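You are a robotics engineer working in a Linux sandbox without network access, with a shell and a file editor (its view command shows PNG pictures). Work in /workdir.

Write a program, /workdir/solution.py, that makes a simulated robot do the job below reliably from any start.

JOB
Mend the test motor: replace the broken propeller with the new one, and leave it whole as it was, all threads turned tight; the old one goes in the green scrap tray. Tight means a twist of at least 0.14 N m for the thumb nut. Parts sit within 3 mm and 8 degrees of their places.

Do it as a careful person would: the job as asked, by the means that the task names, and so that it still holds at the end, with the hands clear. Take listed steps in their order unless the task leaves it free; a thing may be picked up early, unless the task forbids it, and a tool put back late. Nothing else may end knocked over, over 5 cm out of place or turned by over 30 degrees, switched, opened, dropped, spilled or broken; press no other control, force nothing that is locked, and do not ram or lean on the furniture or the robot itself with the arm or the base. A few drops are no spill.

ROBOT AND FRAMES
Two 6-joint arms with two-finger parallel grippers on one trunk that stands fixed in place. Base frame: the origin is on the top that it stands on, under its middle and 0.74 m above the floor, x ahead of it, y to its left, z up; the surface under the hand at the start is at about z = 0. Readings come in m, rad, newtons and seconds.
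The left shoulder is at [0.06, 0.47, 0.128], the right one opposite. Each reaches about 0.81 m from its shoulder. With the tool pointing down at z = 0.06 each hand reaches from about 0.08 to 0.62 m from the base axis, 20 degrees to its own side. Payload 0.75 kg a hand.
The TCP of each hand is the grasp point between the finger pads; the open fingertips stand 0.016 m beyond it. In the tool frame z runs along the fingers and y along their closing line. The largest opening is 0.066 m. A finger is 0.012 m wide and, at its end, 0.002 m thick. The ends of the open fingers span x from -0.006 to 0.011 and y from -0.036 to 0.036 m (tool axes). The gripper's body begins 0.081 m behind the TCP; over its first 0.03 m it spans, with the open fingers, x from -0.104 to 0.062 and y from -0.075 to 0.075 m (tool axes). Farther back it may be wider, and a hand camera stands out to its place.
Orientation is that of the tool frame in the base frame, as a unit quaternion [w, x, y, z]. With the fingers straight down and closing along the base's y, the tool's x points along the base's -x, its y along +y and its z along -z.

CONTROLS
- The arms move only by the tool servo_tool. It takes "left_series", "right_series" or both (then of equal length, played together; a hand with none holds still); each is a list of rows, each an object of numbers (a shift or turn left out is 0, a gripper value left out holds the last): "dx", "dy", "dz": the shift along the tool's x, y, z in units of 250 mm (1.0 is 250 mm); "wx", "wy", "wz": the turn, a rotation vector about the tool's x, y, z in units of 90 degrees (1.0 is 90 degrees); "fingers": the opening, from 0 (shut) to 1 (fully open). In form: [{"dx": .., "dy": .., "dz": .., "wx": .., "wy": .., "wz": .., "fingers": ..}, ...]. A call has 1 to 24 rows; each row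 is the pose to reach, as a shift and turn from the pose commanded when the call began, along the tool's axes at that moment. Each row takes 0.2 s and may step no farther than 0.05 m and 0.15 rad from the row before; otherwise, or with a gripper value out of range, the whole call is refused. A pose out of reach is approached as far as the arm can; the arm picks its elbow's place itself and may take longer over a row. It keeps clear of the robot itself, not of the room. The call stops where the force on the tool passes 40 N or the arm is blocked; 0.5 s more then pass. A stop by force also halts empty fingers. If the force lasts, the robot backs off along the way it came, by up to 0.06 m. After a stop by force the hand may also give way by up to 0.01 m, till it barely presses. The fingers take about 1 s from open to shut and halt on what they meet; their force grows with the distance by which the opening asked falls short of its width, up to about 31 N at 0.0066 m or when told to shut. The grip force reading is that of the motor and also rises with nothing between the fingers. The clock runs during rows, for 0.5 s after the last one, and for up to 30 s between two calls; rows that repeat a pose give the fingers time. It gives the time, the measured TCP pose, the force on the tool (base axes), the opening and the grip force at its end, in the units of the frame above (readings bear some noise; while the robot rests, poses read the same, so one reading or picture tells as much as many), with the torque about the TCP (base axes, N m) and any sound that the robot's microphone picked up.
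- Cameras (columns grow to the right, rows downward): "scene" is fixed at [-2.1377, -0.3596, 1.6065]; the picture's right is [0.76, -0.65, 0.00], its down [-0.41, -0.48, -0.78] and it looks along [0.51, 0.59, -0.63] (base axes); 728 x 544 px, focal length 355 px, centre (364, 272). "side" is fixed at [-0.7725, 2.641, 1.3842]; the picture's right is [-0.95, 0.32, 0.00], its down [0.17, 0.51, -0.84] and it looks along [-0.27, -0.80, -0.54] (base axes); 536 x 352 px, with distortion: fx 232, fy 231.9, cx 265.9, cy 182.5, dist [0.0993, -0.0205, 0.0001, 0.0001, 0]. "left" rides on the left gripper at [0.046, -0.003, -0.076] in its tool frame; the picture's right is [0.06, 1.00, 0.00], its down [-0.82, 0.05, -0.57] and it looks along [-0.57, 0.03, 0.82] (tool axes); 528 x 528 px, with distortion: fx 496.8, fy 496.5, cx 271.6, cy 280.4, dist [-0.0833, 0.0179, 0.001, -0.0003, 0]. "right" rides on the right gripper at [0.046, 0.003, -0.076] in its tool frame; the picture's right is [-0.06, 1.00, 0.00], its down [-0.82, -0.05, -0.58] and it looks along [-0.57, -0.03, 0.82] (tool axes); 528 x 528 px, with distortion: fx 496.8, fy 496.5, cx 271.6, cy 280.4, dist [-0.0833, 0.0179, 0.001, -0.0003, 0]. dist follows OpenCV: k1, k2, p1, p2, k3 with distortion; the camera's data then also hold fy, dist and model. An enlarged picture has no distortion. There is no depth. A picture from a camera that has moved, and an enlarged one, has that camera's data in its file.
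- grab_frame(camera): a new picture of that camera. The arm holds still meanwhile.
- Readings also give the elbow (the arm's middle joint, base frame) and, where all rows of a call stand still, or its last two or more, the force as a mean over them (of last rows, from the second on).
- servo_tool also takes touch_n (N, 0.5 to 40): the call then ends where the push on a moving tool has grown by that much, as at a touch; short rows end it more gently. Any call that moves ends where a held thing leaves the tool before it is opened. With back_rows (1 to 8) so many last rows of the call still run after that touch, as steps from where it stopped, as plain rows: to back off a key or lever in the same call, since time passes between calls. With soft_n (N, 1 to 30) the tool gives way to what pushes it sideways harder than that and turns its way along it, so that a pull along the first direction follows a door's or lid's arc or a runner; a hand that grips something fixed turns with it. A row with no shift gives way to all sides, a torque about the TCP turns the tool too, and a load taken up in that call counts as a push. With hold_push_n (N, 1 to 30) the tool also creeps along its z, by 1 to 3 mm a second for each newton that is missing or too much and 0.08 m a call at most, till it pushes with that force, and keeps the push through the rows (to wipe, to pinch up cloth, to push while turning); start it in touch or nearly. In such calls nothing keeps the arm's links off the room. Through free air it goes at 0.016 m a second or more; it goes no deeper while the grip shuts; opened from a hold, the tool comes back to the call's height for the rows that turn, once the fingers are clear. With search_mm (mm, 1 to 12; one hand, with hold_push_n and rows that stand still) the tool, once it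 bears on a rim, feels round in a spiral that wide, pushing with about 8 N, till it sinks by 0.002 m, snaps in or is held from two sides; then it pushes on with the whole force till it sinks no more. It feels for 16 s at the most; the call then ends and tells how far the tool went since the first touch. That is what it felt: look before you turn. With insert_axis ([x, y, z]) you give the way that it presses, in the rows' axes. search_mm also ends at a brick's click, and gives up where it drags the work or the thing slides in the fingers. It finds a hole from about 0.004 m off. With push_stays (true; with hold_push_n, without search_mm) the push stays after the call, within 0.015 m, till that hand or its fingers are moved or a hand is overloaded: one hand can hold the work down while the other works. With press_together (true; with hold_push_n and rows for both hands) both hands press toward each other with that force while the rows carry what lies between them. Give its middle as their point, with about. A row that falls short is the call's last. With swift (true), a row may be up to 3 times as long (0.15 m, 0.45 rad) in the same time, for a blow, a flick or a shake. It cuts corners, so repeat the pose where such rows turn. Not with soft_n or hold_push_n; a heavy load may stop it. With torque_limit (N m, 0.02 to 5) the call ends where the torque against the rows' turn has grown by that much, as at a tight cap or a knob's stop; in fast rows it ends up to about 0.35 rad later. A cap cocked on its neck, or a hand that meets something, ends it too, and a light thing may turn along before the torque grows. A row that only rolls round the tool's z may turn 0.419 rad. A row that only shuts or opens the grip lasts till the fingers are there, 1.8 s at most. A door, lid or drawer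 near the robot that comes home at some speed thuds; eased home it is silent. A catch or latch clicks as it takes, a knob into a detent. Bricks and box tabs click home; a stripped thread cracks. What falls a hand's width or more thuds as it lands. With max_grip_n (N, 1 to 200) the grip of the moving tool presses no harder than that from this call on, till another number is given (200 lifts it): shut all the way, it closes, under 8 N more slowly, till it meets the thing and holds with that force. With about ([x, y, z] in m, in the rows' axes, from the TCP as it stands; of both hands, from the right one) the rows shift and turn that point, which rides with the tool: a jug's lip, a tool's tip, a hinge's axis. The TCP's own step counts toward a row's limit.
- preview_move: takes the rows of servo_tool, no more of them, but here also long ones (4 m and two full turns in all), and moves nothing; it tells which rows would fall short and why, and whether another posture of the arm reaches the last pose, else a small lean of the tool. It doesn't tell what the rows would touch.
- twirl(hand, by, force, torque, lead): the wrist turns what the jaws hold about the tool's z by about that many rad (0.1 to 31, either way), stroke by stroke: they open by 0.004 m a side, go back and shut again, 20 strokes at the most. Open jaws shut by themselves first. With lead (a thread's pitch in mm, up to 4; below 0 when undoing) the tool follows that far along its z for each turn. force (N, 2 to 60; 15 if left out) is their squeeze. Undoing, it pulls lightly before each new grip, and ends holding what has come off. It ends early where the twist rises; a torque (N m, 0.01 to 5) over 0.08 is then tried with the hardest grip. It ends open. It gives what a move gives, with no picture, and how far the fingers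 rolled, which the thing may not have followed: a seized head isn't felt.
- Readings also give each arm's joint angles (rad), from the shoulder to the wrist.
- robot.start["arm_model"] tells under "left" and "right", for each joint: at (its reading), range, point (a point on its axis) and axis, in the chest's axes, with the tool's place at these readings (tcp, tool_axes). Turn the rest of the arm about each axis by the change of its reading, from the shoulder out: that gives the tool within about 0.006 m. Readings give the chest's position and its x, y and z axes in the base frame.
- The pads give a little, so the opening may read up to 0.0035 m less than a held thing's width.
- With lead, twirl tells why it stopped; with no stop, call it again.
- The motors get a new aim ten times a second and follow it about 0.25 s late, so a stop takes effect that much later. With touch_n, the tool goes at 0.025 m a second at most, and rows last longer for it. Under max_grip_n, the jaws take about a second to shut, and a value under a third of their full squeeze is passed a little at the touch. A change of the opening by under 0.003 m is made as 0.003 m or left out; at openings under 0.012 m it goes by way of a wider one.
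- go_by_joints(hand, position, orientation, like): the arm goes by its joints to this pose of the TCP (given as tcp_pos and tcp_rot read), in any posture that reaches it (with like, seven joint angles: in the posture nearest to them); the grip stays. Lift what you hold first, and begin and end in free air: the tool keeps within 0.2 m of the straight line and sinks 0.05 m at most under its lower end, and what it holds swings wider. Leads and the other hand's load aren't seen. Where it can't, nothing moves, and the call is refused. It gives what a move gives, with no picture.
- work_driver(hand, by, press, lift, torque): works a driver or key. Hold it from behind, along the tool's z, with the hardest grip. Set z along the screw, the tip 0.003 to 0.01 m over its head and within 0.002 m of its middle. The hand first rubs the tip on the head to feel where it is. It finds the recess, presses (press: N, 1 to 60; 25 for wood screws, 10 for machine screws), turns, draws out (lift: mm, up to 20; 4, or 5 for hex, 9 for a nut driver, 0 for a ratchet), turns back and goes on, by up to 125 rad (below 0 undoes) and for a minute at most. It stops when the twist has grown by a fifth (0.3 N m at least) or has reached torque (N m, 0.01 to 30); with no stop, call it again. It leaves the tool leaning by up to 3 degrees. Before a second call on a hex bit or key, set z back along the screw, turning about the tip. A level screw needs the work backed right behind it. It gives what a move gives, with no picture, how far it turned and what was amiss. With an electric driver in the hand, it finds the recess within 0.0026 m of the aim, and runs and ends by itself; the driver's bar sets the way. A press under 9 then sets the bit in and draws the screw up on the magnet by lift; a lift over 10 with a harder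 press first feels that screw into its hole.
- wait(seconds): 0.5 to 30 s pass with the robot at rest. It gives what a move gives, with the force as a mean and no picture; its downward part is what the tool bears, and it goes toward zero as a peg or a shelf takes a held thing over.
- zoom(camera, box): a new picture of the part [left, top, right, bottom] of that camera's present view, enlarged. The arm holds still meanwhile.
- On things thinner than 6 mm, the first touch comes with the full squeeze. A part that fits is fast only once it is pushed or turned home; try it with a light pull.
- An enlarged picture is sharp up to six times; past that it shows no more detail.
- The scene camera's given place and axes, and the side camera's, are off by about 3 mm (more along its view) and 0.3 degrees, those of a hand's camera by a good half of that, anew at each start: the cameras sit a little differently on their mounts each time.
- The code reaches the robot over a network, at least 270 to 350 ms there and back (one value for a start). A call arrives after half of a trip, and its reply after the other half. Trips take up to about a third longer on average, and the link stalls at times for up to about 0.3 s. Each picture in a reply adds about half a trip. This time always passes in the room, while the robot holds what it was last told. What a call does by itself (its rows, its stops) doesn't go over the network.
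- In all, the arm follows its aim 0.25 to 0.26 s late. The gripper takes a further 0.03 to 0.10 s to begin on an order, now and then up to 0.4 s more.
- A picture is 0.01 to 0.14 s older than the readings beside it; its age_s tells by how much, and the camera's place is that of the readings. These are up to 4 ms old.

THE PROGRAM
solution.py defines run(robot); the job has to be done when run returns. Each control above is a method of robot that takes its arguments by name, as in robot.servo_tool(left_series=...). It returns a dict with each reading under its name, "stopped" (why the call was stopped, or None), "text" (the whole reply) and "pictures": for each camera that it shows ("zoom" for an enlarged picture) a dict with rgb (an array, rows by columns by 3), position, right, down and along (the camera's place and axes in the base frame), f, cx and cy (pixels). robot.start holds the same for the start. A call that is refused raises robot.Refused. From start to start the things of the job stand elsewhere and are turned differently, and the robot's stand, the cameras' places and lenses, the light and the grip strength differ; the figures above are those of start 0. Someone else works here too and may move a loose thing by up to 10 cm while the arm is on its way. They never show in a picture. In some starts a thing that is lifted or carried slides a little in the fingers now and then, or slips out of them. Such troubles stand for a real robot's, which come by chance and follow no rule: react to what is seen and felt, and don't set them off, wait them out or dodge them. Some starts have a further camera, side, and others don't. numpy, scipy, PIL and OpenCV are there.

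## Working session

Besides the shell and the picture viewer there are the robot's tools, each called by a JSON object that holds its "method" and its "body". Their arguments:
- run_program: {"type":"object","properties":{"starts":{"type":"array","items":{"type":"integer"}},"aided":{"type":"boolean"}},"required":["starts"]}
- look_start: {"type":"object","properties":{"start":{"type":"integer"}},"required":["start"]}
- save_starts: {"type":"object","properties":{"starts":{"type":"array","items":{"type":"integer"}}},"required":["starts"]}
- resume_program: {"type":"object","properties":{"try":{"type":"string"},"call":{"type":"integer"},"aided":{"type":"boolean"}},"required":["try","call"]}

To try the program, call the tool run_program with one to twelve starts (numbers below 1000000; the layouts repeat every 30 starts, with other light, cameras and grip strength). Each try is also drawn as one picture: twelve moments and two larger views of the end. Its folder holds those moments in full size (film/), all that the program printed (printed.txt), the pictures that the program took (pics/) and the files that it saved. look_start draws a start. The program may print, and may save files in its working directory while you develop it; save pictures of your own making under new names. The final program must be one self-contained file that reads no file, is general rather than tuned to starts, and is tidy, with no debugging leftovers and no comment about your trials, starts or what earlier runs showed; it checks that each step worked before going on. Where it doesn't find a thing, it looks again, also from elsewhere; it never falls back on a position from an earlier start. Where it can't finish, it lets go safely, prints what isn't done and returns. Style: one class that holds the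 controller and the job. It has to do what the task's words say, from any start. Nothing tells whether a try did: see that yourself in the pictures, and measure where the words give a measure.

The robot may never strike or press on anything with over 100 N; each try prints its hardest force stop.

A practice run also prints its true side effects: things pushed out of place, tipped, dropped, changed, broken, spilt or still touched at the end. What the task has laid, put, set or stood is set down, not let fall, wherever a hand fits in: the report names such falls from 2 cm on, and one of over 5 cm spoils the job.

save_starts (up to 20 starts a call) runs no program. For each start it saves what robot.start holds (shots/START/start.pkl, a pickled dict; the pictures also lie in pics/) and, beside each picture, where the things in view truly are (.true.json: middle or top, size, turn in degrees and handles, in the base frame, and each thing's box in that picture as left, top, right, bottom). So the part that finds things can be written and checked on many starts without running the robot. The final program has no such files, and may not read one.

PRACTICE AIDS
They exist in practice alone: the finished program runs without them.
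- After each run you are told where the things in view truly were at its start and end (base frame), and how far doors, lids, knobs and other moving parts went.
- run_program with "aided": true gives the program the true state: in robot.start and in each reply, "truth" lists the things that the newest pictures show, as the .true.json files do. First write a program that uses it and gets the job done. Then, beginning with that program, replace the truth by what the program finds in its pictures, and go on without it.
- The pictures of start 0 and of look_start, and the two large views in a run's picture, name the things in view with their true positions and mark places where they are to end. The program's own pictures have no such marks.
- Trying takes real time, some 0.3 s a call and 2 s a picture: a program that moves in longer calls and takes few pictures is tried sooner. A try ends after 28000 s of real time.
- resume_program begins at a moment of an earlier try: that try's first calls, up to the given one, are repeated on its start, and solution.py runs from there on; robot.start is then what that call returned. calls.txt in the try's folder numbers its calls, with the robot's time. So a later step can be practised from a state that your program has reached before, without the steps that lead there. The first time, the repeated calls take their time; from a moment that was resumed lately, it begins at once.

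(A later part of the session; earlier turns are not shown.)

View /workdir/v/a.png

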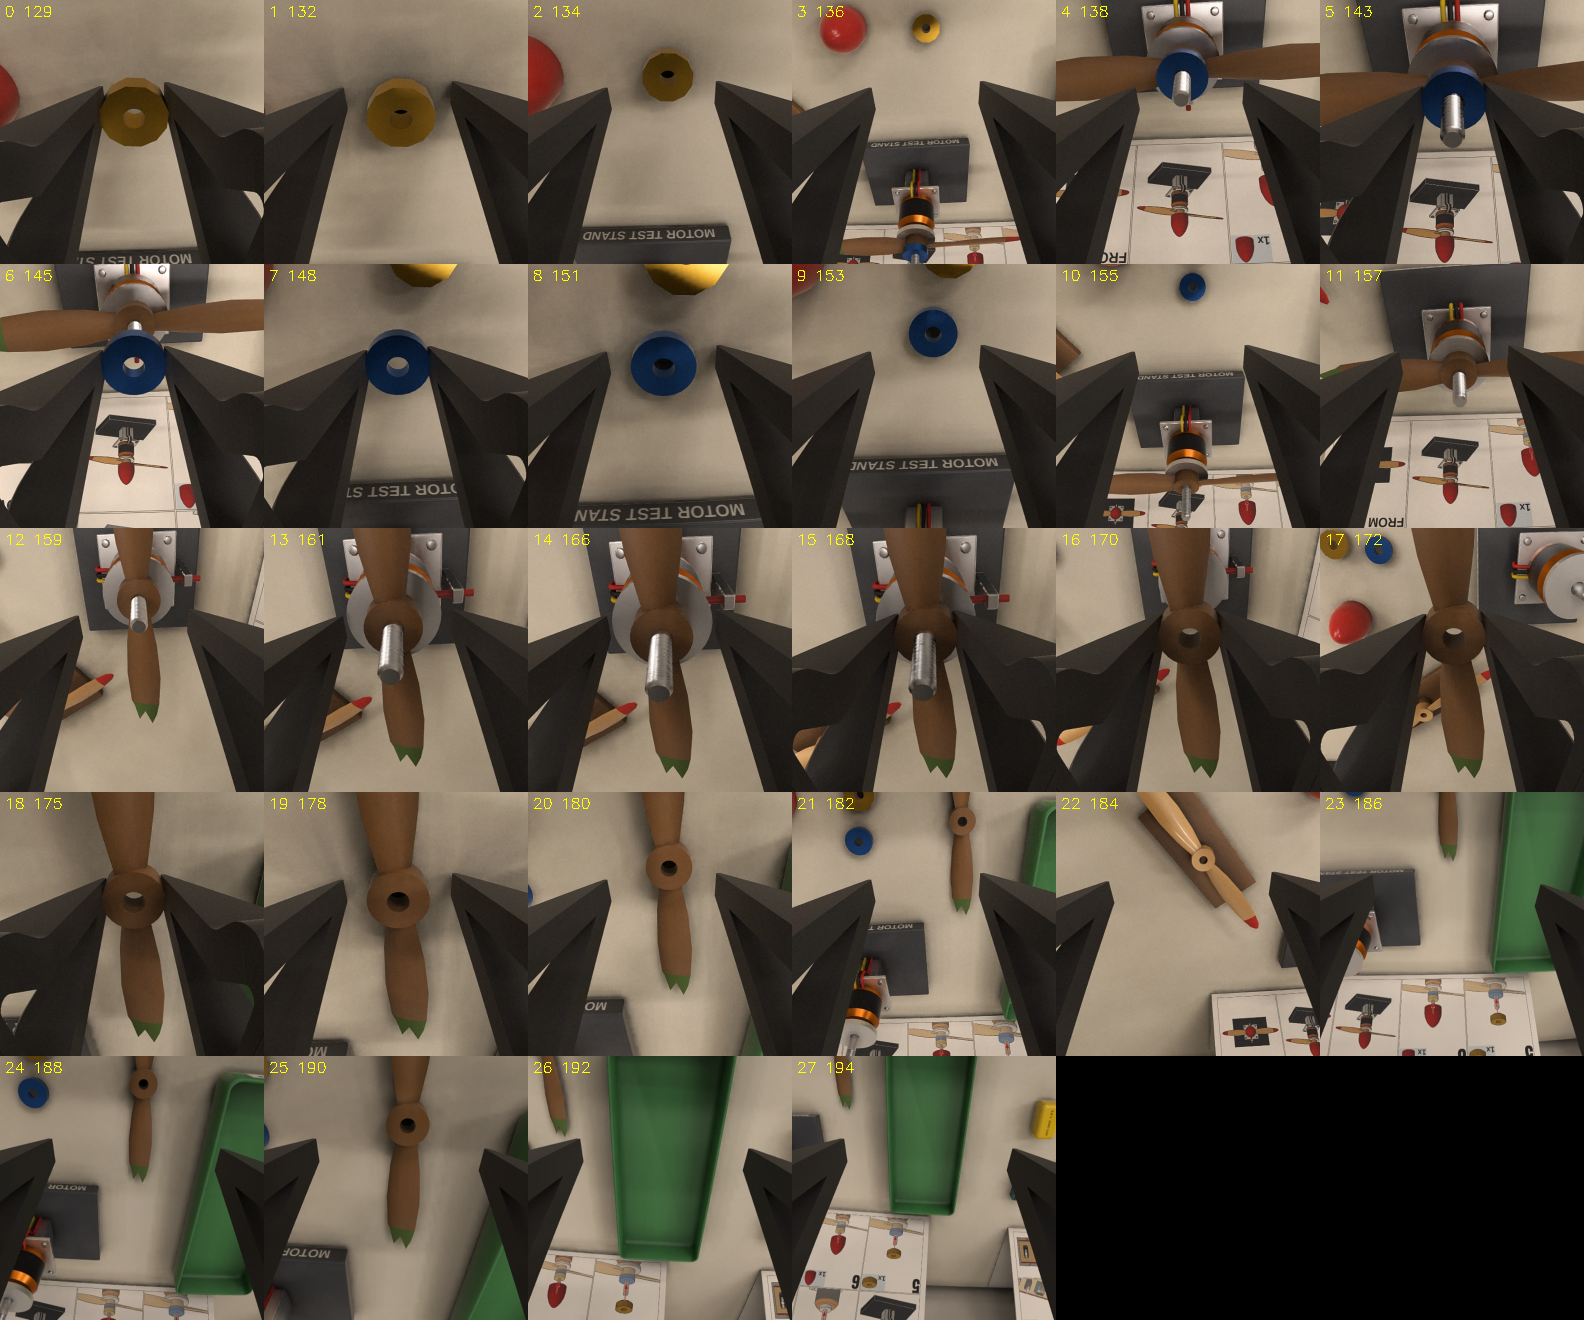

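```bash
cd /workdir; ls; ls runs; cat mk.sh; cat src/00_head.py src/10_arm.py
```

```text
an1.py
ba0.py
ba1.py
ba2.py
ba3.py
e1.py
e2.py
e3.py
kin.py
lib0.py
mk.sh
mont.py
pics
plot.py
runs
shots
showlog.py
solution.py
src
start0
tab.py
v
vis.py
x1.py
x2.py
x3.py
x4.py
x5.py
x6.py
x7.py
003_start0
004_start0
005_start0
005_start5
006_start0
007_start0
008_start0
009_start0
010_start0
011_start0
012_start0
013_start0
014_start0
015_start0
016_start0
017_start0
#!/bin/bash
cat src/[0-7]*.py src/90_dev.py "$@" > solution.py
"""Replace the broken propeller of the test motor.

The stack on the shaft is, from below: drive plate, propeller, washer, thumb
nut, spinner cone. The right hand takes it apart and builds it up again; the
left hand carries the old propeller to the scrap tray.

The arms' readings are off by millimetres and degrees, so every fine step is
guided by the hand's camera: an edge model of the test stand gives the hand's
true pose, and edge models of the parts give their places on the bench and in
the fingers. A pose is a pair (position, rotation matrix). Positions are in the
base frame, anchored at the stand.
"""
import cv2
import numpy as np
from scipy.spatial.transform import Rotation

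UP = np.array([0.0, 0.0, 1.0])
DOWN = np.diag([-1.0, 1.0, -1.0])           # fingers down, closing along y
JOINTS = [0, 1, 3, 4, 5, 6]                 # the six live joints of the readings
PLAY = np.array([4.5, 11, 2.5, 2.3, 1, 5]) * 1e-3   # rad by which friction makes a joint trail
FULL_GAP = 0.066
TIP = 0.016                                 # fingertips beyond the TCP

# The camera on the right hand (the left one is its mirror image) and the
# outline of the open fingers, in the tool frame.
CAMERA_AT = np.array([0.0464, 0.0028, -0.0755])
CAMERA_AXES = np.array([[-0.0598, 0.9982, 0.0], [-0.8167, -0.0489, -0.575], [-0.5739, -0.0344, 0.8182]])
FINGER_LINES = np.array([
    [8.5, -32.8, 16, -2.0, -32.8, 16], [-1.4, -33, 16, -7.7, -33, -20], [8.65, -35, 16, 11.1, -50, -4],
    [8.5, 32.5, 16, -2.0, 32.5, 16], [-2.1, 33, 16, -7.8, 33, -20], [8.65, 35, 16, 10.95, 50, -4],
]).reshape(6, 2, 3) * 1e-3

# The stand, about the foot of its shaft: (half x, half y, bottom, top, bevel).
BASE = (0.0552, 0.0703, 0.0017, 0.018, 0.0025)
FLANGE = (0.028, 0.028, 0.0603, 0.0639, 0.0008)
BELL_R, BELL_LOW, BELL_HIGH = 0.021, 0.0722, 0.096
PLATE_R, PLATE_LOW, PLATE_HIGH = 0.0211, 0.108, 0.113
SHAFT_R, SHAFT_TOP = 0.004, 0.157
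CONE_SEAT = 0.129
CONE_Z = np.array([0, 6, 11, 17, 23, 29, 35, 40, 45, 48, 51]) * 1e-3
CONE_R = np.array([21, 21.05, 21, 20.7, 19.9, 18.2, 15.8, 13.3, 10, 7.3, 3.8]) * 1e-3

GREY, ORANGE, RED, BLUE, YELLOW = range(5)  # channels in which edges are sought


class Trouble(Exception):
    """A step did not work and cannot be put right."""


def turn(vector):
    return Rotation.from_rotvec(vector).as_matrix()


def turn_of(matrix):
    return Rotation.from_matrix(matrix).as_rotvec()


def unit(v):
    return v / (np.linalg.norm(v, axis=-1, keepdims=True) + 1e-12)


def square_up(matrix):
    u, _, vt = np.linalg.svd(np.asarray(matrix, float))
    return u @ vt


def upright(yaw):
    """Fingers straight down, turned by yaw about the vertical."""
    return turn(UP * yaw) @ DOWN


def chain(a, b):
    return a[0] + a[1] @ b[0], a[1] @ b[1]


def invert(a):
    return -a[1].T @ a[0], a[1].T


def nudge(pose, step, pivot):
    """The pose shifted by step[:3] and turned by step[3:] about the pivot."""
    r = turn(step[3:])
    return r @ (pose[0] - pivot) + pivot + step[:3], r @ pose[1]


def gap_between(a, b):
    """The shift and turn that lead from pose a to pose b."""
    return np.r_[b[0] - a[0], turn_of(b[1] @ a[1].T)]


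def ring(radius, z, n=24):
    a = np.arange(n) * 2 * np.pi / n
    return np.c_[radius * np.cos(a), radius * np.sin(a), np.full(n, z)]


def corners(hx, hy, low, high):
    return np.array([[a * hx, b * hy, z] for a in (-1, 1) for b in (-1, 1) for z in (low, high)])


class MotorRepair:
    """The controller of both arms and the job itself."""

    def __init__(self, robot):
        self.robot = robot
        self.now = dict(robot.start)
        self.chest = np.array(self.now["chest position"], float)
        self.model = self.now["arm_model"]
        self.play, self.given_mount, self.mount = {}, {}, {}
        self.error, self.doubt, self.rest = {}, {}, {}
        for hand, side in (("right", 1), ("left", -1)):
            self.play[hand] = np.zeros(6)
            self.given_mount[hand] = chain(invert(self.read_pose(hand)),
                                           self.camera_pose(self.now["pictures"][hand]))
            axes = CAMERA_AXES * np.outer([side, 1, 1], [1, side, 1])
            self.mount[hand] = (CAMERA_AT * [1, side, 1], square_up(axes.T))
            # The error of the readings: six joint offsets and a shift, and what these leave over.
            self.error[hand] = np.zeros(9)
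            self.doubt[hand] = np.diag([0.01, 0.01, 0.012, 0.04, 0.04, 0.04, 0.004, 0.004, 0.004]) ** 2
            self.rest[hand] = np.zeros(6)
        self.stand = None
        self.on_shaft = ["old", "washer", "nut", "cone"]
        self.held = {"right": None, "left": None}

    # ------------------------------------------------------------------ kinematics

    def forward(self, hand, q):
        """The TCP's pose at these joint angles, and its Jacobian."""
        m = self.model[hand]
        rot, shift, axes, points = np.eye(3), self.chest, [], []
        for angle, j in zip(q, JOINTS):
            axis, point = unit(np.array(m["axis"][j])), np.array(m["point"][j])
            axes.append(rot @ axis)
            points.append(rot @ point + shift)
            step = cv2.Rodrigues(axis * (angle - m["at"][j]))[0]
            shift, rot = shift + rot @ (point - step @ point), rot @ step
        tcp = rot @ m["tcp"] + shift
        jacobian = np.vstack([np.cross(axes, tcp - np.array(points)).T, np.array(axes).T])
        return (tcp, rot @ square_up(np.array(m["tool_axes"]).T)), jacobian

    def inverse(self, hand, pose, q):
        """The joint angles near q that give the pose, and whether they are well within reach."""
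        weight = np.array([1, 1, 1, 0.2, 0.2, 0.2])
        limits = np.array(self.model[hand]["range"])[JOINTS] + [0.03, -0.03]
        limits[0, 1], limits[2, 0] = 1.31, 0.2      # clear of the mast, and the elbow not quite straight
        for _ in range(30):
            reached, jacobian = self.forward(hand, q)
            miss = gap_between(reached, pose) * weight
            if np.linalg.norm(miss) < 2e-5:
                return q, True
            jacobian = jacobian * weight[:, None]
            step = np.linalg.solve(jacobian.T @ jacobian + 1e-6 * np.eye(6), jacobian.T @ miss)
            q = np.clip(q + step / max(1, np.abs(step).max() / 0.3), *limits.T)
        return q, False

    def read_joints(self, hand):
        return np.array(self.now[hand + "_joint angles"], float)[JOINTS]

    def read_pose(self, hand):
        """The pose as read; the joints give its turn more finely than the quaternion does."""
        return np.array(self.now[hand + "_tcp_pos"], float), self.forward(hand, self.read_joints(hand))[0][1]

    def joints(self, hand):
        return self.inverse(hand, self.read_pose(hand), self.read_joints(hand))[0]

    def gap(self, hand):
        return self.now[hand + "_finger_gap"]

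    def error_basis(self, hand, q):
        return np.c_[self.forward(hand, q)[1], np.eye(6)[:, :3]]

    def corrected(self, hand, pose, q):
        """Where the hand truly is when it reads this pose."""
        return nudge(pose, self.error_basis(hand, q) @ self.error[hand] + self.rest[hand], pose[0])

    def pose(self, hand):
        return self.corrected(hand, self.read_pose(hand), self.read_joints(hand))

    def learn_error(self, hand, read, true):
        """Take in one measurement of the true pose (a Kalman step)."""
        basis, seen = self.error_basis(hand, self.read_joints(hand)), gap_between(read, true)
        noise = np.diag([0.0015] * 3 + [0.006] * 3) ** 2
        doubt = self.doubt[hand]
        gain = doubt @ basis.T @ np.linalg.inv(basis @ doubt @ basis.T + noise)
        self.error[hand] = self.error[hand] + gain @ (seen - basis @ self.error[hand])
        self.doubt[hand] = doubt - gain @ basis @ doubt + np.diag([0.001] * 6 + [0.0005] * 3) ** 2
        self.rest[hand] = seen - basis @ self.error[hand]

    def joints_for(self, hand, pose, q):
        """The joint readings at which the hand truly has this pose, and whether it is within reach."""
        for _ in range(2):
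            error = self.error_basis(hand, q) @ self.error[hand] + self.rest[hand]
            q, fine = self.inverse(hand, nudge(pose, -error, pose[0]), q)
        return q, fine

    def reaches(self, hand, pose):
        return self.joints_for(hand, pose, self.read_joints(hand))[1]

    # ---------------------------------------------------------------------- motion

    def call(self, name, **arguments):
        reply = getattr(self.robot, name)(**arguments)
        self.now.update(reply)
        return reply

    @staticmethod
    def row(pose):
        shift, spin = pose[0] / 0.25, turn_of(pose[1]) / (np.pi / 2)
        return dict(zip(("dx", "dy", "dz", "wx", "wy", "wz"), map(float, np.r_[shift, spin])))

    def follow(self, hand, path, gap=None, **options):
        """Run through joint angles, leading each joint by the play that its friction takes up."""
        q, play = self.joints(hand), self.play[hand]
        begin, rows = invert(self.forward(hand, q + play)[0]), []
        for goal in path:
            share = np.clip(np.abs(goal - q) / (0.15 * PLAY) - 0.4, 0, 1)
            play, q = play + (np.sign(goal - q) * PLAY - play) * share, goal
            rows.append(self.row(chain(begin, self.forward(hand, q + play)[0])))
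        if gap is not None:
            rows = [dict(row, fingers=float(np.clip(gap / FULL_GAP, 0, 1))) for row in rows]
        stopped = self.call("servo_tool", **{hand + "_series": rows}, **options)["stopped"]
        self.play[hand] = np.zeros(6) if stopped else play
        return stopped

    def line(self, hand, poses, speed):
        """Joint angles, one set a row, along straight lines through the true poses."""
        q, here, path = self.joints(hand), self.pose(hand), []
        for there in poses:
            step = gap_between(here, there)
            count = int(max(np.linalg.norm(step[:3]) / (0.2 * speed), np.linalg.norm(step[3:]) / 0.12)) + 1
            for k in range(1, count + 1):
                q, fine = self.joints_for(hand, nudge(here, step * k / count, here[0]), q)
                path.append(q)
            if not fine:
                raise Trouble(f"the {hand} hand cannot reach {np.round(there[0], 3)}")
            here = there
        return path

    def move(self, hand, *poses, speed=0.14, gap=None):
        """Go through free air."""
        path = self.line(hand, poses, speed)
        for first in range(0, len(path), 24):
            if self.follow(hand, path[first:first + 24], gap):
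                raise Trouble(f"the {hand} hand met something on its way")
        if np.linalg.norm(self.pose(hand)[0] - poses[-1][0]) > 0.016:
            raise Trouble(f"the {hand} hand fell short of {np.round(poses[-1][0], 3)}")

    def settle(self, hand, pose, sideways=0.001, upward=0.0015, tries=8):
        """Work the hand up to a pose close by. Elbow and wrist do the fine part: they have little friction."""
        for attempt in range(tries + 1):
            miss = gap_between(self.pose(hand), pose)
            tilted = np.hypot(*miss[3:5]) > 0.022
            if np.hypot(*miss[:2]) < sideways and abs(miss[2]) < upward and abs(miss[5]) < 0.02 and not tilted:
                return True
            if attempt == tries:
                return False
            if tilted or np.hypot(*miss[:2]) > 0.004 or abs(miss[2]) > 0.008:
                path = self.line(hand, [pose], 0.05)
            else:
                q = self.joints(hand)
                q[2:] += 0.7 * np.linalg.solve(self.forward(hand, q)[1][[0, 1, 2, 5], 2:], miss[[0, 1, 2, 5]])
                path = [q]
            self.follow(hand, path + path[-1:])

    def shift(self, hand, steps, **options):
        """Rows along the base's axes from the pose commanded last, for moves in touch."""
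        axes = self.pose(hand)[1]
        rows = [self.row((axes.T @ step, np.eye(3))) for step in steps]
        before = self.joints(hand)
        reply = self.call("servo_tool", **{hand + "_series": rows}, **options)
        moved = self.joints(hand) - before
        self.play[hand] = np.where(np.abs(moved) > 0.004, np.sign(moved) * PLAY, self.play[hand])
        if reply["stopped"]:
            self.play[hand] = np.zeros(6)
        return reply["stopped"]

    def set_gap(self, hand, gap, **options):
        row = {"fingers": float(np.clip(gap / FULL_GAP, 0, 1))}
        self.call("servo_tool", **{hand + "_series": [row, row]}, **options)
        return self.gap(hand)
```

```bash
cd /workdir; cat src/20_see.py src/90_dev.py; cat showlog.py
```

```text
    # --------------------------------------------------------------------- cameras

    @staticmethod
    def camera_pose(picture):
        axes = np.array([picture["right"], picture["down"], picture["along"]], float)
        return np.array(picture["position"], float), square_up(axes.T)

    def look(self, hand):
        """A new picture, with the camera's believed pose and the channels that edges are sought in."""
        view = dict(self.robot.grab_frame(camera=hand)["pictures"][hand])
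        return self.prepare(view, hand)

    def prepare(self, view, hand):
        rgb = cv2.GaussianBlur(view["rgb"].astype(np.float32), (0, 0), 0.7)
        r, g, b = np.moveaxis(rgb, 2, 0)
        grey = (r + g + b) / 3
        scale = 160 / np.percentile(grey, 85)
        view["channels"] = np.dstack([grey, r - b, r - g, b - r, (r + g) / 2 - b]) * scale
        view["smooth"] = rgb * scale
        view["hand"], view["gap"] = hand, self.gap(hand)
        view["read"] = chain(self.camera_pose(view), invert(self.given_mount[hand]))
        view["pose"] = chain(self.corrected(hand, view["read"], self.read_joints(hand)), self.mount[hand])
        return view

    @staticmethod
    def project(view, camera, points):
        """Pixels of points that are given in the same frame as the camera's pose."""
        p = (np.asarray(points) - camera[0]) @ camera[1]
        x, y = (p[..., i] / np.maximum(p[..., 2], 1e-3) for i in (0, 1))
        k1, k2, p1, p2, k3 = view.get("dist", np.zeros(5))
        r2 = np.minimum(x * x + y * y, 1.5)
        gain = 1 + r2 * (k1 + r2 * (k2 + r2 * k3))
        x, y = x * gain + 2 * p1 * x * y + p2 * (r2 + 2 * x * x), y * gain + p1 * (r2 + 2 * y * y) + 2 * p2 * x * y
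        return np.stack([view["f"] * x + view["cx"], view.get("fy", view["f"]) * y + view["cy"]], -1) - 0.5

    @staticmethod
    def on_level(view, pixels, z):
        """Where the sight lines through these pixels meet the level z."""
        lens = np.array([[view["f"], 0, view["cx"]], [0, view.get("fy", view["f"]), view["cy"]], [0, 0, 1]])
        flat = cv2.undistortPoints(np.reshape(pixels, (-1, 1, 2)) + 0.5, lens,
                                   np.array(view.get("dist", np.zeros(5)), float)).reshape(-1, 2)
        place, axes = view["pose"]
        rays = np.c_[flat, np.ones(len(flat))] @ axes.T
        return place + rays * ((z - place[2]) / np.minimum(rays[:, 2:], -0.05))

    def paint(self, mask, view, camera, points, value, grow):
        """Fill the outline of a convex body, widened by some pixels."""
        pixels = np.clip(self.project(view, camera, points), -3000, 3000)
        hull = cv2.convexHull(np.round(pixels).astype(np.int32))
        cv2.fillConvexPoly(mask, hull, value)
        cv2.polylines(mask, [hull], True, value, 2 * grow + 1)

    def finger_cover(self, view, grow=5):
        """A mask that is 9 where the fingers are in the picture."""
        mask = np.zeros(view["rgb"].shape[:2], np.uint8)
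        outline = np.array([[9, 0, 16], [-2.2, 0, 16], [-13, 0, -55], [9, 2, 16], [14, 50, -38], [-5, 50, -60]]) * 1e-3
        for side in (-1, 1):
            points = (outline + [0, view["gap"] / 2, 0]) * [1, side, 1]
            self.paint(mask, view, self.mount[view["hand"]], points, 9, grow)
        return mask

    # ----------------------------------------------------------------- edge fitting

    @staticmethod
    def edge(points, along, rising, channel, layer):
        """Rows of an edge model: a point, the edge's way, the way in which the channel rises, and its layer."""
        n = len(points)
        return np.c_[points, np.broadcast_to(along, (n, 3)), np.broadcast_to(rising, (n, 3)),
                     np.full(n, channel), np.broadcast_to(layer, n)]

    def arc(self, eye, radius, z, rising, channel, layer, far=False, share=0.85, count=16):
        """The half of a level circle that faces the eye (or the far half); rising is (outward, upward)."""
        half = np.arccos(min(0.95, radius / np.hypot(*eye[:2])))
        middle, half = np.arctan2(eye[1], eye[0]) + far * np.pi, (np.pi - half if far else half)
        a = middle + np.linspace(-half, half, count) * share
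        out = np.c_[np.cos(a), np.sin(a), 0 * a]
        return self.edge(out * radius + UP * z, np.cross(UP, out), out * rising[0] + UP * rising[1], channel, layer)

    def flanks(self, eye, radii, heights, sign, channel, layer, count=20):
        """The outline of a turned body; with sign 1 the channel is higher on the body."""
        z = np.linspace(heights[0], heights[-1], count + 2)[1:-1]
        r, slope = np.interp(z, heights, radii), np.interp(z, heights, np.gradient(radii, heights))
        cosine = (r + slope * (eye[2] - z)) / np.hypot(*eye[:2])
        rows = []
        for side in (-1, 1):
            a = np.arctan2(eye[1], eye[0]) + side * np.arccos(np.clip(cosine, -1, 1))
            out = np.c_[np.cos(a), np.sin(a), 0 * a]
            points, normal = out * r[:, None] + z[:, None] * UP, out - slope[:, None] * UP
            rows.append(self.edge(points, unit(np.cross(normal, points - eye)), -sign * normal, channel,
                                  np.where(np.abs(cosine) < 0.98, layer, -1)))
        return np.vstack(rows)

    def find_edges(self, view, camera, edges, cover, reach):
        """For each model point: is it in sight, the edge found across it, the way across, and its weight."""
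        pixels = self.project(view, camera, edges[:, :3])
        along = unit(self.project(view, camera, edges[:, :3] + 1e-4 * edges[:, 3:6]) - pixels)
        rising = self.project(view, camera, edges[:, :3] + 1e-4 * edges[:, 6:9]) - pixels
        across = along[:, ::-1] * [-1, 1]
        across *= np.where((across * rising).sum(1) < 0, -1, 1)[:, None]
        size = np.array(cover.shape[::-1])
        u, v = np.clip(np.round(pixels).astype(int), 0, size - 1).T
        seen = ((pixels > 4) & (pixels < size - 4)).all(1) & (cover[v, u] <= edges[:, 10])
        steps, index = np.arange(-reach - 1.5, reach + 1.6, 0.5), np.arange(len(edges))
        profile = np.zeros((len(edges), len(steps)), np.float32)
        for channel in np.unique(edges[:, 9]).astype(int):
            own, image = edges[:, 9] == channel, np.ascontiguousarray(view["channels"][..., channel])
            for aside in (-2, -1, 0, 1, 2):
                at = ((pixels + aside * along)[own, None] + steps[:, None] * across[own, None]).astype(np.float32)
                profile[own] += cv2.remap(image, at[..., 0], at[..., 1], cv2.INTER_LINEAR,
                                          borderMode=cv2.BORDER_REPLICATE) / 5
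        slope, steps = profile[:, 2:] - profile[:, :-2], steps[1:-1]
        peak = (slope[:, 1:-1] >= slope[:, :-2]) & (slope[:, 1:-1] > slope[:, 2:])
        best = np.argmax(np.where(peak, slope[:, 1:-1] * np.exp(-0.5 * (steps[1:-1] / reach) ** 2), -1), 1)
        a, b, c = (slope[index, best + i] for i in range(3))
        offset = steps[best + 1] + 0.25 * np.clip((a - c) / np.minimum(a - 2 * b + c, -1e-6), -2, 2)
        weight = np.where(seen & peak[index, best] & (b > 2), np.minimum(b / 10, 1), 0)
        return seen, pixels + offset[:, None] * across, across, weight

    def fit(self, view, camera, model, pivot, spread, reaches):
        """Fit the camera's pose in a body's frame to the picture.

        model(camera) gives the body's edges and the mask of what covers them; spread is the
        doubt of the first guess, as shifts and turns about the pivot. Returns the pose, the
        number of edge points that agree with it, and the number in sight.
        """
        step, prior = np.zeros(6), np.diag((0.4 / np.asarray(spread)) ** 2)
        for reach in reaches:
            here = nudge(camera, step, pivot)
            edges, cover = model(here)
            seen, found, across, weight = self.find_edges(view, here, edges, cover, reach)

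            def misses(trial):
                return ((self.project(view, nudge(camera, trial, pivot), edges[:, :3]) - found) * across).sum(1)

            miss = misses(step)
            jacobian = np.array([(misses(step + d) - miss) / 1e-5 for d in np.eye(6) * 1e-5]).T
            for _ in range(5):
                w = weight / (1 + (miss / max(0.4, reach / 5)) ** 2)
                step = step - np.linalg.solve(jacobian.T @ (w[:, None] * jacobian) + prior,
                                              jacobian.T @ (w * miss) + prior @ step)
                miss = misses(step)
        view["fit"] = (found - 0 * across, seen, weight, miss, cover, self.project(view, nudge(camera, step, pivot), edges[:, :3]))  # DEV
        return nudge(camera, step, pivot), int(((weight > 0) & (np.abs(miss) < 1.2)).sum()), int(seen.sum())

    def calibrate_mount(self, view):
        """Find how the camera sits on its hand, from the open fingers in its picture."""
        rows = []
        for k, (a, b) in enumerate(FINGER_LINES):
            share = np.linspace(*[(0.15, 0.85, 8), (0.08, 0.8, 14), (0.08, 0.6, 14)][k % 3])[:, None]
            rising = [1, 0, 1] if k % 3 == 2 else [0, -np.sign(a[1]), 0]
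            rows.append(self.edge(a + share * (b - a), unit(b - a), rising, GREY, 0))
        hand, model = view["hand"], (np.vstack(rows), np.zeros(view["rgb"].shape[:2], np.uint8))
        mount, good, _ = self.fit(view, self.mount[hand], lambda _: model, self.mount[hand][0],
                                  [0.002, 0.002, 0.003] + [0.003] * 3, (18, 12, 8, 4, 2.5))
        if good >= 58:
            self.mount[hand] = mount
            self.prepare(view, hand)
        return good >= 58

    # ------------------------------------------------------------------- the stand

    def slab_edges(self, eye, slab, sign, layer, count):
        """The outline of a bevelled slab; a side that is seen at a grazing angle gives no clean edge."""
        rows = []
        for k in range(4):
            out = turn(UP * k * np.pi / 2)[:, 0]
            depth, width, (low, high, bevel) = slab[k % 2], slab[1 - k % 2], slab[2:]
            slant = (eye @ out - depth) / (eye[2] - high)
            centre = np.array([depth - bevel, low + bevel if slant > 0 else high - bevel])
            normal = unit(centre - [eye @ out, eye[2]])[::-1] * [-1, 1]
            rim = centre + bevel * normal
            along = np.cross(UP, out)
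            points = rim[0] * out + rim[1] * UP + np.linspace(-1, 1, count)[:, None] * (width - 0.004) * along
            rows.append(self.edge(points, along, sign * (normal[0] * out + normal[1] * UP), GREY,
                                  -1 if slab is BASE and -0.02 < slant < 0.45 else layer))
        return np.vstack(rows)

    def stand_model(self, view, camera):
        eye, cover = camera[0], np.zeros(view["rgb"].shape[:2], np.uint8)
        edges = [self.slab_edges(eye, BASE, 1, 0, 28), self.slab_edges(eye, FLANGE, -1, 1, 14),
                 self.arc(eye, BELL_R, BELL_LOW, (0, -1), ORANGE, 2),
                 self.arc(eye, BELL_R, BELL_HIGH, (0, 1), ORANGE, 2),
                 self.arc(eye, PLATE_R, PLATE_LOW, (0, -1), ORANGE, 3)]
        bodies = [(corners(0.028, 0.028, 0.06, 0.064), 1), (corners(0.016, 0.016, 0.018, 0.06), 1),
                  (np.vstack([ring(BELL_R, 0.064), ring(BELL_R, BELL_HIGH)]), 2),
                  (corners(0.008, 0.005, 0.06, 0.09) + [0.034, 0, 0], 2),
                  (np.vstack([ring(PLATE_R, PLATE_LOW), ring(PLATE_R, PLATE_HIGH)]), 3),
                  (corners(0.008, 0.008, 0.05, 0.072) - [0.026, 0, 0], 4)]
        if self.on_shaft:
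            bodies.append((corners(0.012, 0.115, 0.114, 0.124), 4))
        if "cone" in self.on_shaft:
            edges += [self.arc(eye, CONE_R[0], CONE_SEAT, (0, 1), RED, 5),
                      self.flanks(eye, CONE_R, CONE_Z + CONE_SEAT, 1, RED, 5)]
            bodies.append((np.vstack([ring(r, z + CONE_SEAT) for r, z in zip(CONE_R, CONE_Z)]), 5))
        for points, layer in bodies:
            self.paint(cover, view, camera, points, layer, 3)
        return np.vstack(edges), np.maximum(cover, view["cover"])

    def fit_stand(self, view, camera, spread, reaches):
        view.setdefault("cover", self.finger_cover(view))
        return self.fit(view, camera, lambda here: self.stand_model(view, here), UP * 0.12,
                        [spread[0]] * 3 + [spread[1]] * 3, reaches)

    def search_stand(self, view, camera):
        """Fit the stand from a rough guess, by trying several leans about the propeller's hub."""
        best = (None, 0, 1)
        for lean in [(0, 0)] + [(a, b) for a in (-0.07, 0, 0.07) for b in (-0.07, 0, 0.07) if a or b]:
            guess = nudge(camera, np.r_[0, 0, 0, lean, 0], UP * 0.15)
            fitted = self.fit_stand(view, guess, (0.02, 0.1), (24, 16, 10, 6, 4, 2.5))
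            best = max(best, fitted, key=lambda f: f[1])
            if best[1] > 0.85 * best[2] and best[1] > 120:
                break
        return best

    def accept(self, view, camera):
        """Take the camera's pose, as fitted in the stand's frame, as the truth."""
        hand, view["pose"] = view["hand"], (camera[0] + self.stand, camera[1])
        self.learn_error(hand, view["read"], chain(view["pose"], invert(self.mount[hand])))

    def track(self, view):
        """Correct the hand's pose by the stand in this picture; False if it is not clearly seen."""
        guess = (view["pose"][0] - self.stand, view["pose"][1])
        camera, good, seen = self.fit_stand(view, guess, (0.003, 0.01), (12, 7, 4, 2.5))
        print('   track', good, seen, np.round(gap_between(guess, camera) * [1e3, 1e3, 1e3, 57.3, 57.3, 57.3], 2))  # DEV
        if good < 40 or good < 0.6 * seen:
            return False
        self.accept(view, camera)
        return True

    @staticmethod
    def blobs(mask, least):
        """The pixels (column, row) of each connected patch of at least that size, the largest first."""
        count, labels, stats, _ = cv2.connectedComponentsWithStats(mask.astype(np.uint8))
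        order = [k for k in 1 + np.argsort(-stats[1:, 4]) if stats[k, 4] >= least]
        return [np.argwhere(labels == k)[:, ::-1].astype(float) for k in order]

    def find_stand(self, view):
        """Find the stand by its red cone, and calibrate the hand on it."""
        r, g, b = np.moveaxis(view["smooth"], 2, 0)
        red = cv2.morphologyEx(((r > 2.0 * g) & (r > 1.9 * b) & (r > 45)).astype(np.uint8), cv2.MORPH_CLOSE, np.ones((7, 7)))
        for blob in self.blobs(red, 2000)[:2]:
            foot = self.on_level(view, blob.mean(0), CONE_SEAT + 0.02)[0] * [1, 1, 0]
            camera, good, seen = self.search_stand(view, (view["pose"][0] - foot, view["pose"][1]))
            print('   find_stand', foot, good, seen)  # DEV
            if good > 110 and good > 0.75 * seen:
                if self.stand is None:
                    self.stand = foot
                self.accept(view, camera)
                return True
        return False



import pickle, time, os
np.set_printoptions(precision=2, suppress=True, linewidth=200)
class Dev(MotorRepair):
    log = []
    def call(self, name, **a):
        r = super().call(name, **a)
        self.ncall = getattr(self, 'ncall', 0) + 1
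        h = a.get('hand') or ('left' if 'left_series' in a else 'right')
        p, R = self.pose(h); tail = ' | '.join(r['text'].split('chest axes')[-1].strip().split('\n')[1:])
        n = len(a.get(h + '_series', [])); o = {k: v for k, v in a.items() if 'series' not in k and k != 'hand'}
        s = self.stand if self.stand is not None else np.zeros(3)
        print(f"#{self.ncall} [{r['clock']:.0f}] {name[:5]} {h[0]}{n} {o or ''} p={np.round((p - s) * 1000, 1)} r={np.round(np.degrees(turn_of(R @ DOWN.T)), 1)} F={r[h + '_contact_force']} Tz={r[h + '_torque'][2]} gap={r[h + '_finger_gap'] * 1000:.1f} gf={r[h + '_grasp_force']} j7={r[h + '_joint angles'][6]} {tail}")
        return r
    def look(self, hand):
        r = self.robot.grab_frame(camera=hand); self.ncall = getattr(self, 'ncall', 0) + 1
        raw = dict(r['pictures'][hand]); v = self.prepare(dict(raw), hand)
        self.log.append(dict(pic=raw, hand=hand, tag=str(self.ncall), state=pickle.dumps(self.state()), truth=r.get('truth')))
        print(f'#{self.ncall} look {len(self.log) - 1}')
        return v
    def zoom(self, hand, box):
        r = self.robot.zoom(camera=hand, box=box); self.ncall += 1
        self.log.append(dict(pic=dict(r['pictures']['zoom']), hand=hand, tag=str(self.ncall), state=pickle.dumps(self.state()), truth=r.get('truth')))
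    def state(self):
        d = {k: v for k, v in self.__dict__.items() if k not in ('robot', 'now')}
        d['now'] = {k: v for k, v in self.now.items() if k not in ('pictures', 'text', 'truth')}
        return d
    def mark(self, name):
        pickle.dump(self.state(), open(f'state_{name}.pkl', 'wb')); print('MARK', name, 'call', self.ncall)
    def truth(self, *names):
        for t in (self.log[-1]['truth'] or []):
            if any(n in t['name'] for n in names): print('   TRUTH', t['name'], t.get('centre'), 'yaw', t.get('yaw'), 'tilt', t.get('tilt'), t.get('foot_top_z'))
    @classmethod
    def load(cls, robot, path):
        s = cls.__new__(cls); s.__dict__.update(pickle.load(open(path, 'rb'))); s.robot = robot
        s.now.update({k: v for k, v in robot.start.items() if k != 'pictures'}); return s
    def save(self):
        pickle.dump(self.log, open('log.pkl', 'wb'))
def run(robot):
    import traceback
    try:
        experiment(robot)
    except Exception:
        print(traceback.format_exc())
    pickle.dump(Dev.log, open('log.pkl', 'wb'))
import sys,pickle,cv2,numpy as np
run=sys.argv[1]; cols=int(sys.argv[2]); sc=float(sys.argv[3]); L=pickle.load(open(run+'/log.pkl','rb'))
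idx=[int(a) for a in sys.argv[4:]] or range(len(L))
ims=[]
for i in idx:
    im=cv2.resize(L[i]['pic']['rgb'][:,:,::-1],None,fx=sc,fy=sc,interpolation=cv2.INTER_AREA if sc<1 else cv2.INTER_CUBIC).copy()
    cv2.putText(im,f"{i} {L[i].get('tag','')}",(4,16),0,0.5,(0,255,255),1); ims.append(im)
h,w=ims[0].shape[:2]; rows=(len(ims)+cols-1)//cols
M=np.zeros((rows*h,cols*w,3),np.uint8)
for k,i in enumerate(ims):
    r,c=divmod(k,cols); M[r*h:r*h+i.shape[0],c*w:c*w+i.shape[1]]=i[:h,:w]
cv2.imwrite('v/a.png',M)
```

```bash
cd /workdir; cat x3.py; echo -------; cat x6.py; echo ------; cat x5.py
```

```text
def stroke(j,h,by,shift,gap,**o):
    n=int(abs(by)/0.41)+1; f=gap/FULL_GAP; s=j.pose(h)[1].T@shift/.25
    rows=[dict(fingers=f)]+[dict(wz=float(by*k/n/(np.pi/2)),dx=float(s[0]*k/n),dy=float(s[1]*k/n),dz=float(s[2]*k/n)) for k in range(1,n+1)]
    return j.call('servo_tool',**{h+'_series':rows},**o)
def experiment(robot):
    j=Dev.load(robot,'/workdir/runs/010_start0/state_f3.pkl'); h='right'; S=j.stand
    q7=lambda: j.read_joints(h)[5]
    z=0.152+0.0049
    for k in range(22):
        stroke(j,h,2.8-q7(),UP*np.clip(z-j.pose(h)[0][2],-.004,.004)*.7,0.038)
        stroke(j,h,-2.8-q7(),UP*0.0011,0); z+=0.0011
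        z0=j.pose(h)[0][2]
        j.shift(h,[UP*.004,UP*.008]); z1=j.pose(h)[0][2]
        j.look(h); j.truth('nut','washer')
        j.mark('g%d'%k)
        if z1-z0>0.003: break
        j.shift(h,[-UP*.004,-UP*.008])
-------
def park(j,h,P,R,z,name,gap=0.044):
    j.move(h,(P+[0,0,0.17],R),(P+[0,0,z+0.015],R)); j.look(h)
    j.shift(h,[-UP*.004*i for i in range(1,9)],touch_n=6); j.truth(name)
    j.set_gap(h,gap); j.look(h); j.truth(name)
    j.move(h,(j.pose(h)[0]+[0,0,0.045],R),speed=.05); j.look(h)
    j.move(h,(P+[0,0,0.19],R)); j.look(h)
def experiment(robot):
    j=Dev.load(robot,'/workdir/runs/013_start0/state_h.pkl'); h='right'; S=j.stand
    j.move(h,(S+[-0.08,0,0.19],DOWN))
    park(j,h,np.array([0.19,-0.02,0]),DOWN,0.019,'nut')
    j.move(h,(S+[-0.03,0,0.19],DOWN),(S+[0.0025,0,0.175],DOWN)); j.track(j.look(h))
    j.move(h,(S+[0.0025,0,0.15],DOWN),speed=.05,gap=0.046)
    j.settle(h,(S+[0.0025,0,0.143],DOWN))
    j.set_gap(h,0); j.track(j.look(h))
    j.shift(h,[UP*.005*i for i in range(1,9)]); j.on_shaft=['old']; j.track(j.look(h)); j.truth('washer','broken')
    j.move(h,(S+[-0.08,0,0.19],DOWN))
    park(j,h,np.array([0.235,-0.03,0]),DOWN,0.018,'washer')
    j.mark('i')
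    R=upright(-np.pi/2)
    j.move(h,(S+[-0.03,0,0.19],DOWN)); j.track(j.look(h))
    j.move(h,(S+[0,-0.0025,0.18],R)); j.track(j.look(h))
    j.move(h,(S+[0,-0.0025,0.14],R),speed=.05,gap=0.046); j.track(j.look(h))
    j.settle(h,(S+[0,-0.0025,0.1325],R)); j.track(j.look(h))
    j.set_gap(h,0); j.track(j.look(h))
    j.mark('j')
    j.shift(h,[UP*.005*i for i in range(1,11)]); j.on_shaft=[]; j.track(j.look(h)); j.truth('plate','broken')
    j.mark('k')
    j.move(h,(S+[-0.08,0,0.19],R)); j.look(h)
    P=np.array([0.22,0.065,0])
    j.move(h,(P+[0,-0.03,0.17],DOWN))
    j.move(h,(P+[0,0,0.1],DOWN),(P+[0,0,0.035],DOWN)); j.look(h)
    j.shift(h,[-UP*.004*i for i in range(1,9)],touch_n=6)
    j.set_gap(h,0.044); j.look(h); j.truth('broken')
    j.move(h,(j.pose(h)[0]+[0,0,0.045],DOWN),speed=.05); j.look(h)
    j.move(h,(P+[0,-0.03,0.17],DOWN)); j.look(h)
    j.move(h,(np.array([0.22,-0.24,0.2]),DOWN),gap=.066); j.look(h)
    j.mark('l')
    h='left'
    j.move(h,(np.array([0.27,0.06,0.24]),DOWN)); v=j.look(h); print(j.calibrate_mount(v))
    c,g,s=j.search_stand(v,(v['pose'][0]-S,v['pose'][1])); print(g,s); j.accept(v,c)
    j.move(h,(P+[0,0,0.16],DOWN)); j.track(j.look(h))
    j.move(h,(P+[0,0,0.07],DOWN)); j.look(h)
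    j.move(h,(P+[0.04,0.12,0.2],DOWN)); j.look(h); j.truth('tray')
    j.move(h,(P+[0.04,0.12,0.29],DOWN)); j.look(h)
    j.mark('m')
------
def experiment(robot):
    j=MotorRepair(robot); h='right'
    j.move(h,(np.array([0.33,-0.2,0.24]),DOWN),(np.array([0.45,-0.17,0.19]),DOWN),(np.array([0.47,-0.125,0.175]),DOWN))
    c=j.joints(h)+j.play[h]; rec=[]; rng=np.random.default_rng(1)
    def go(d,tag):
        nonlocal c
        row=j.row(chain(invert(j.forward(h,c)[0]),j.forward(h,c+d)[0])); c=c+d
        r=j.call('servo_tool',right_series=[row,row])
        rec.append((tag,c.copy(),j.joints(h),np.r_[r['right_contact_force'],r['right_torque']],r['stopped'],j.forward(h,c)[1]))
    for k in (3,4,0,2):
        s=0.002 if k in (3,4) else 0.004
        for d in [1]*6+[-1]*12+[1]*6: go(np.eye(6)[k]*d*s,k)
    c0=c.copy()
    for i in range(70):
        d=rng.normal(size=6)*[0,0,.008,.006,.008,.004]; d=d-0.25*(c-c0); go(d,7)
    for i in range(50):
        d=rng.normal(size=6)*[.008,.015,.015,.006,.012,.004]; d=d-0.3*(c-c0); go(d,8)
    pickle.dump(rec,open('rec.pkl','wb'))
```

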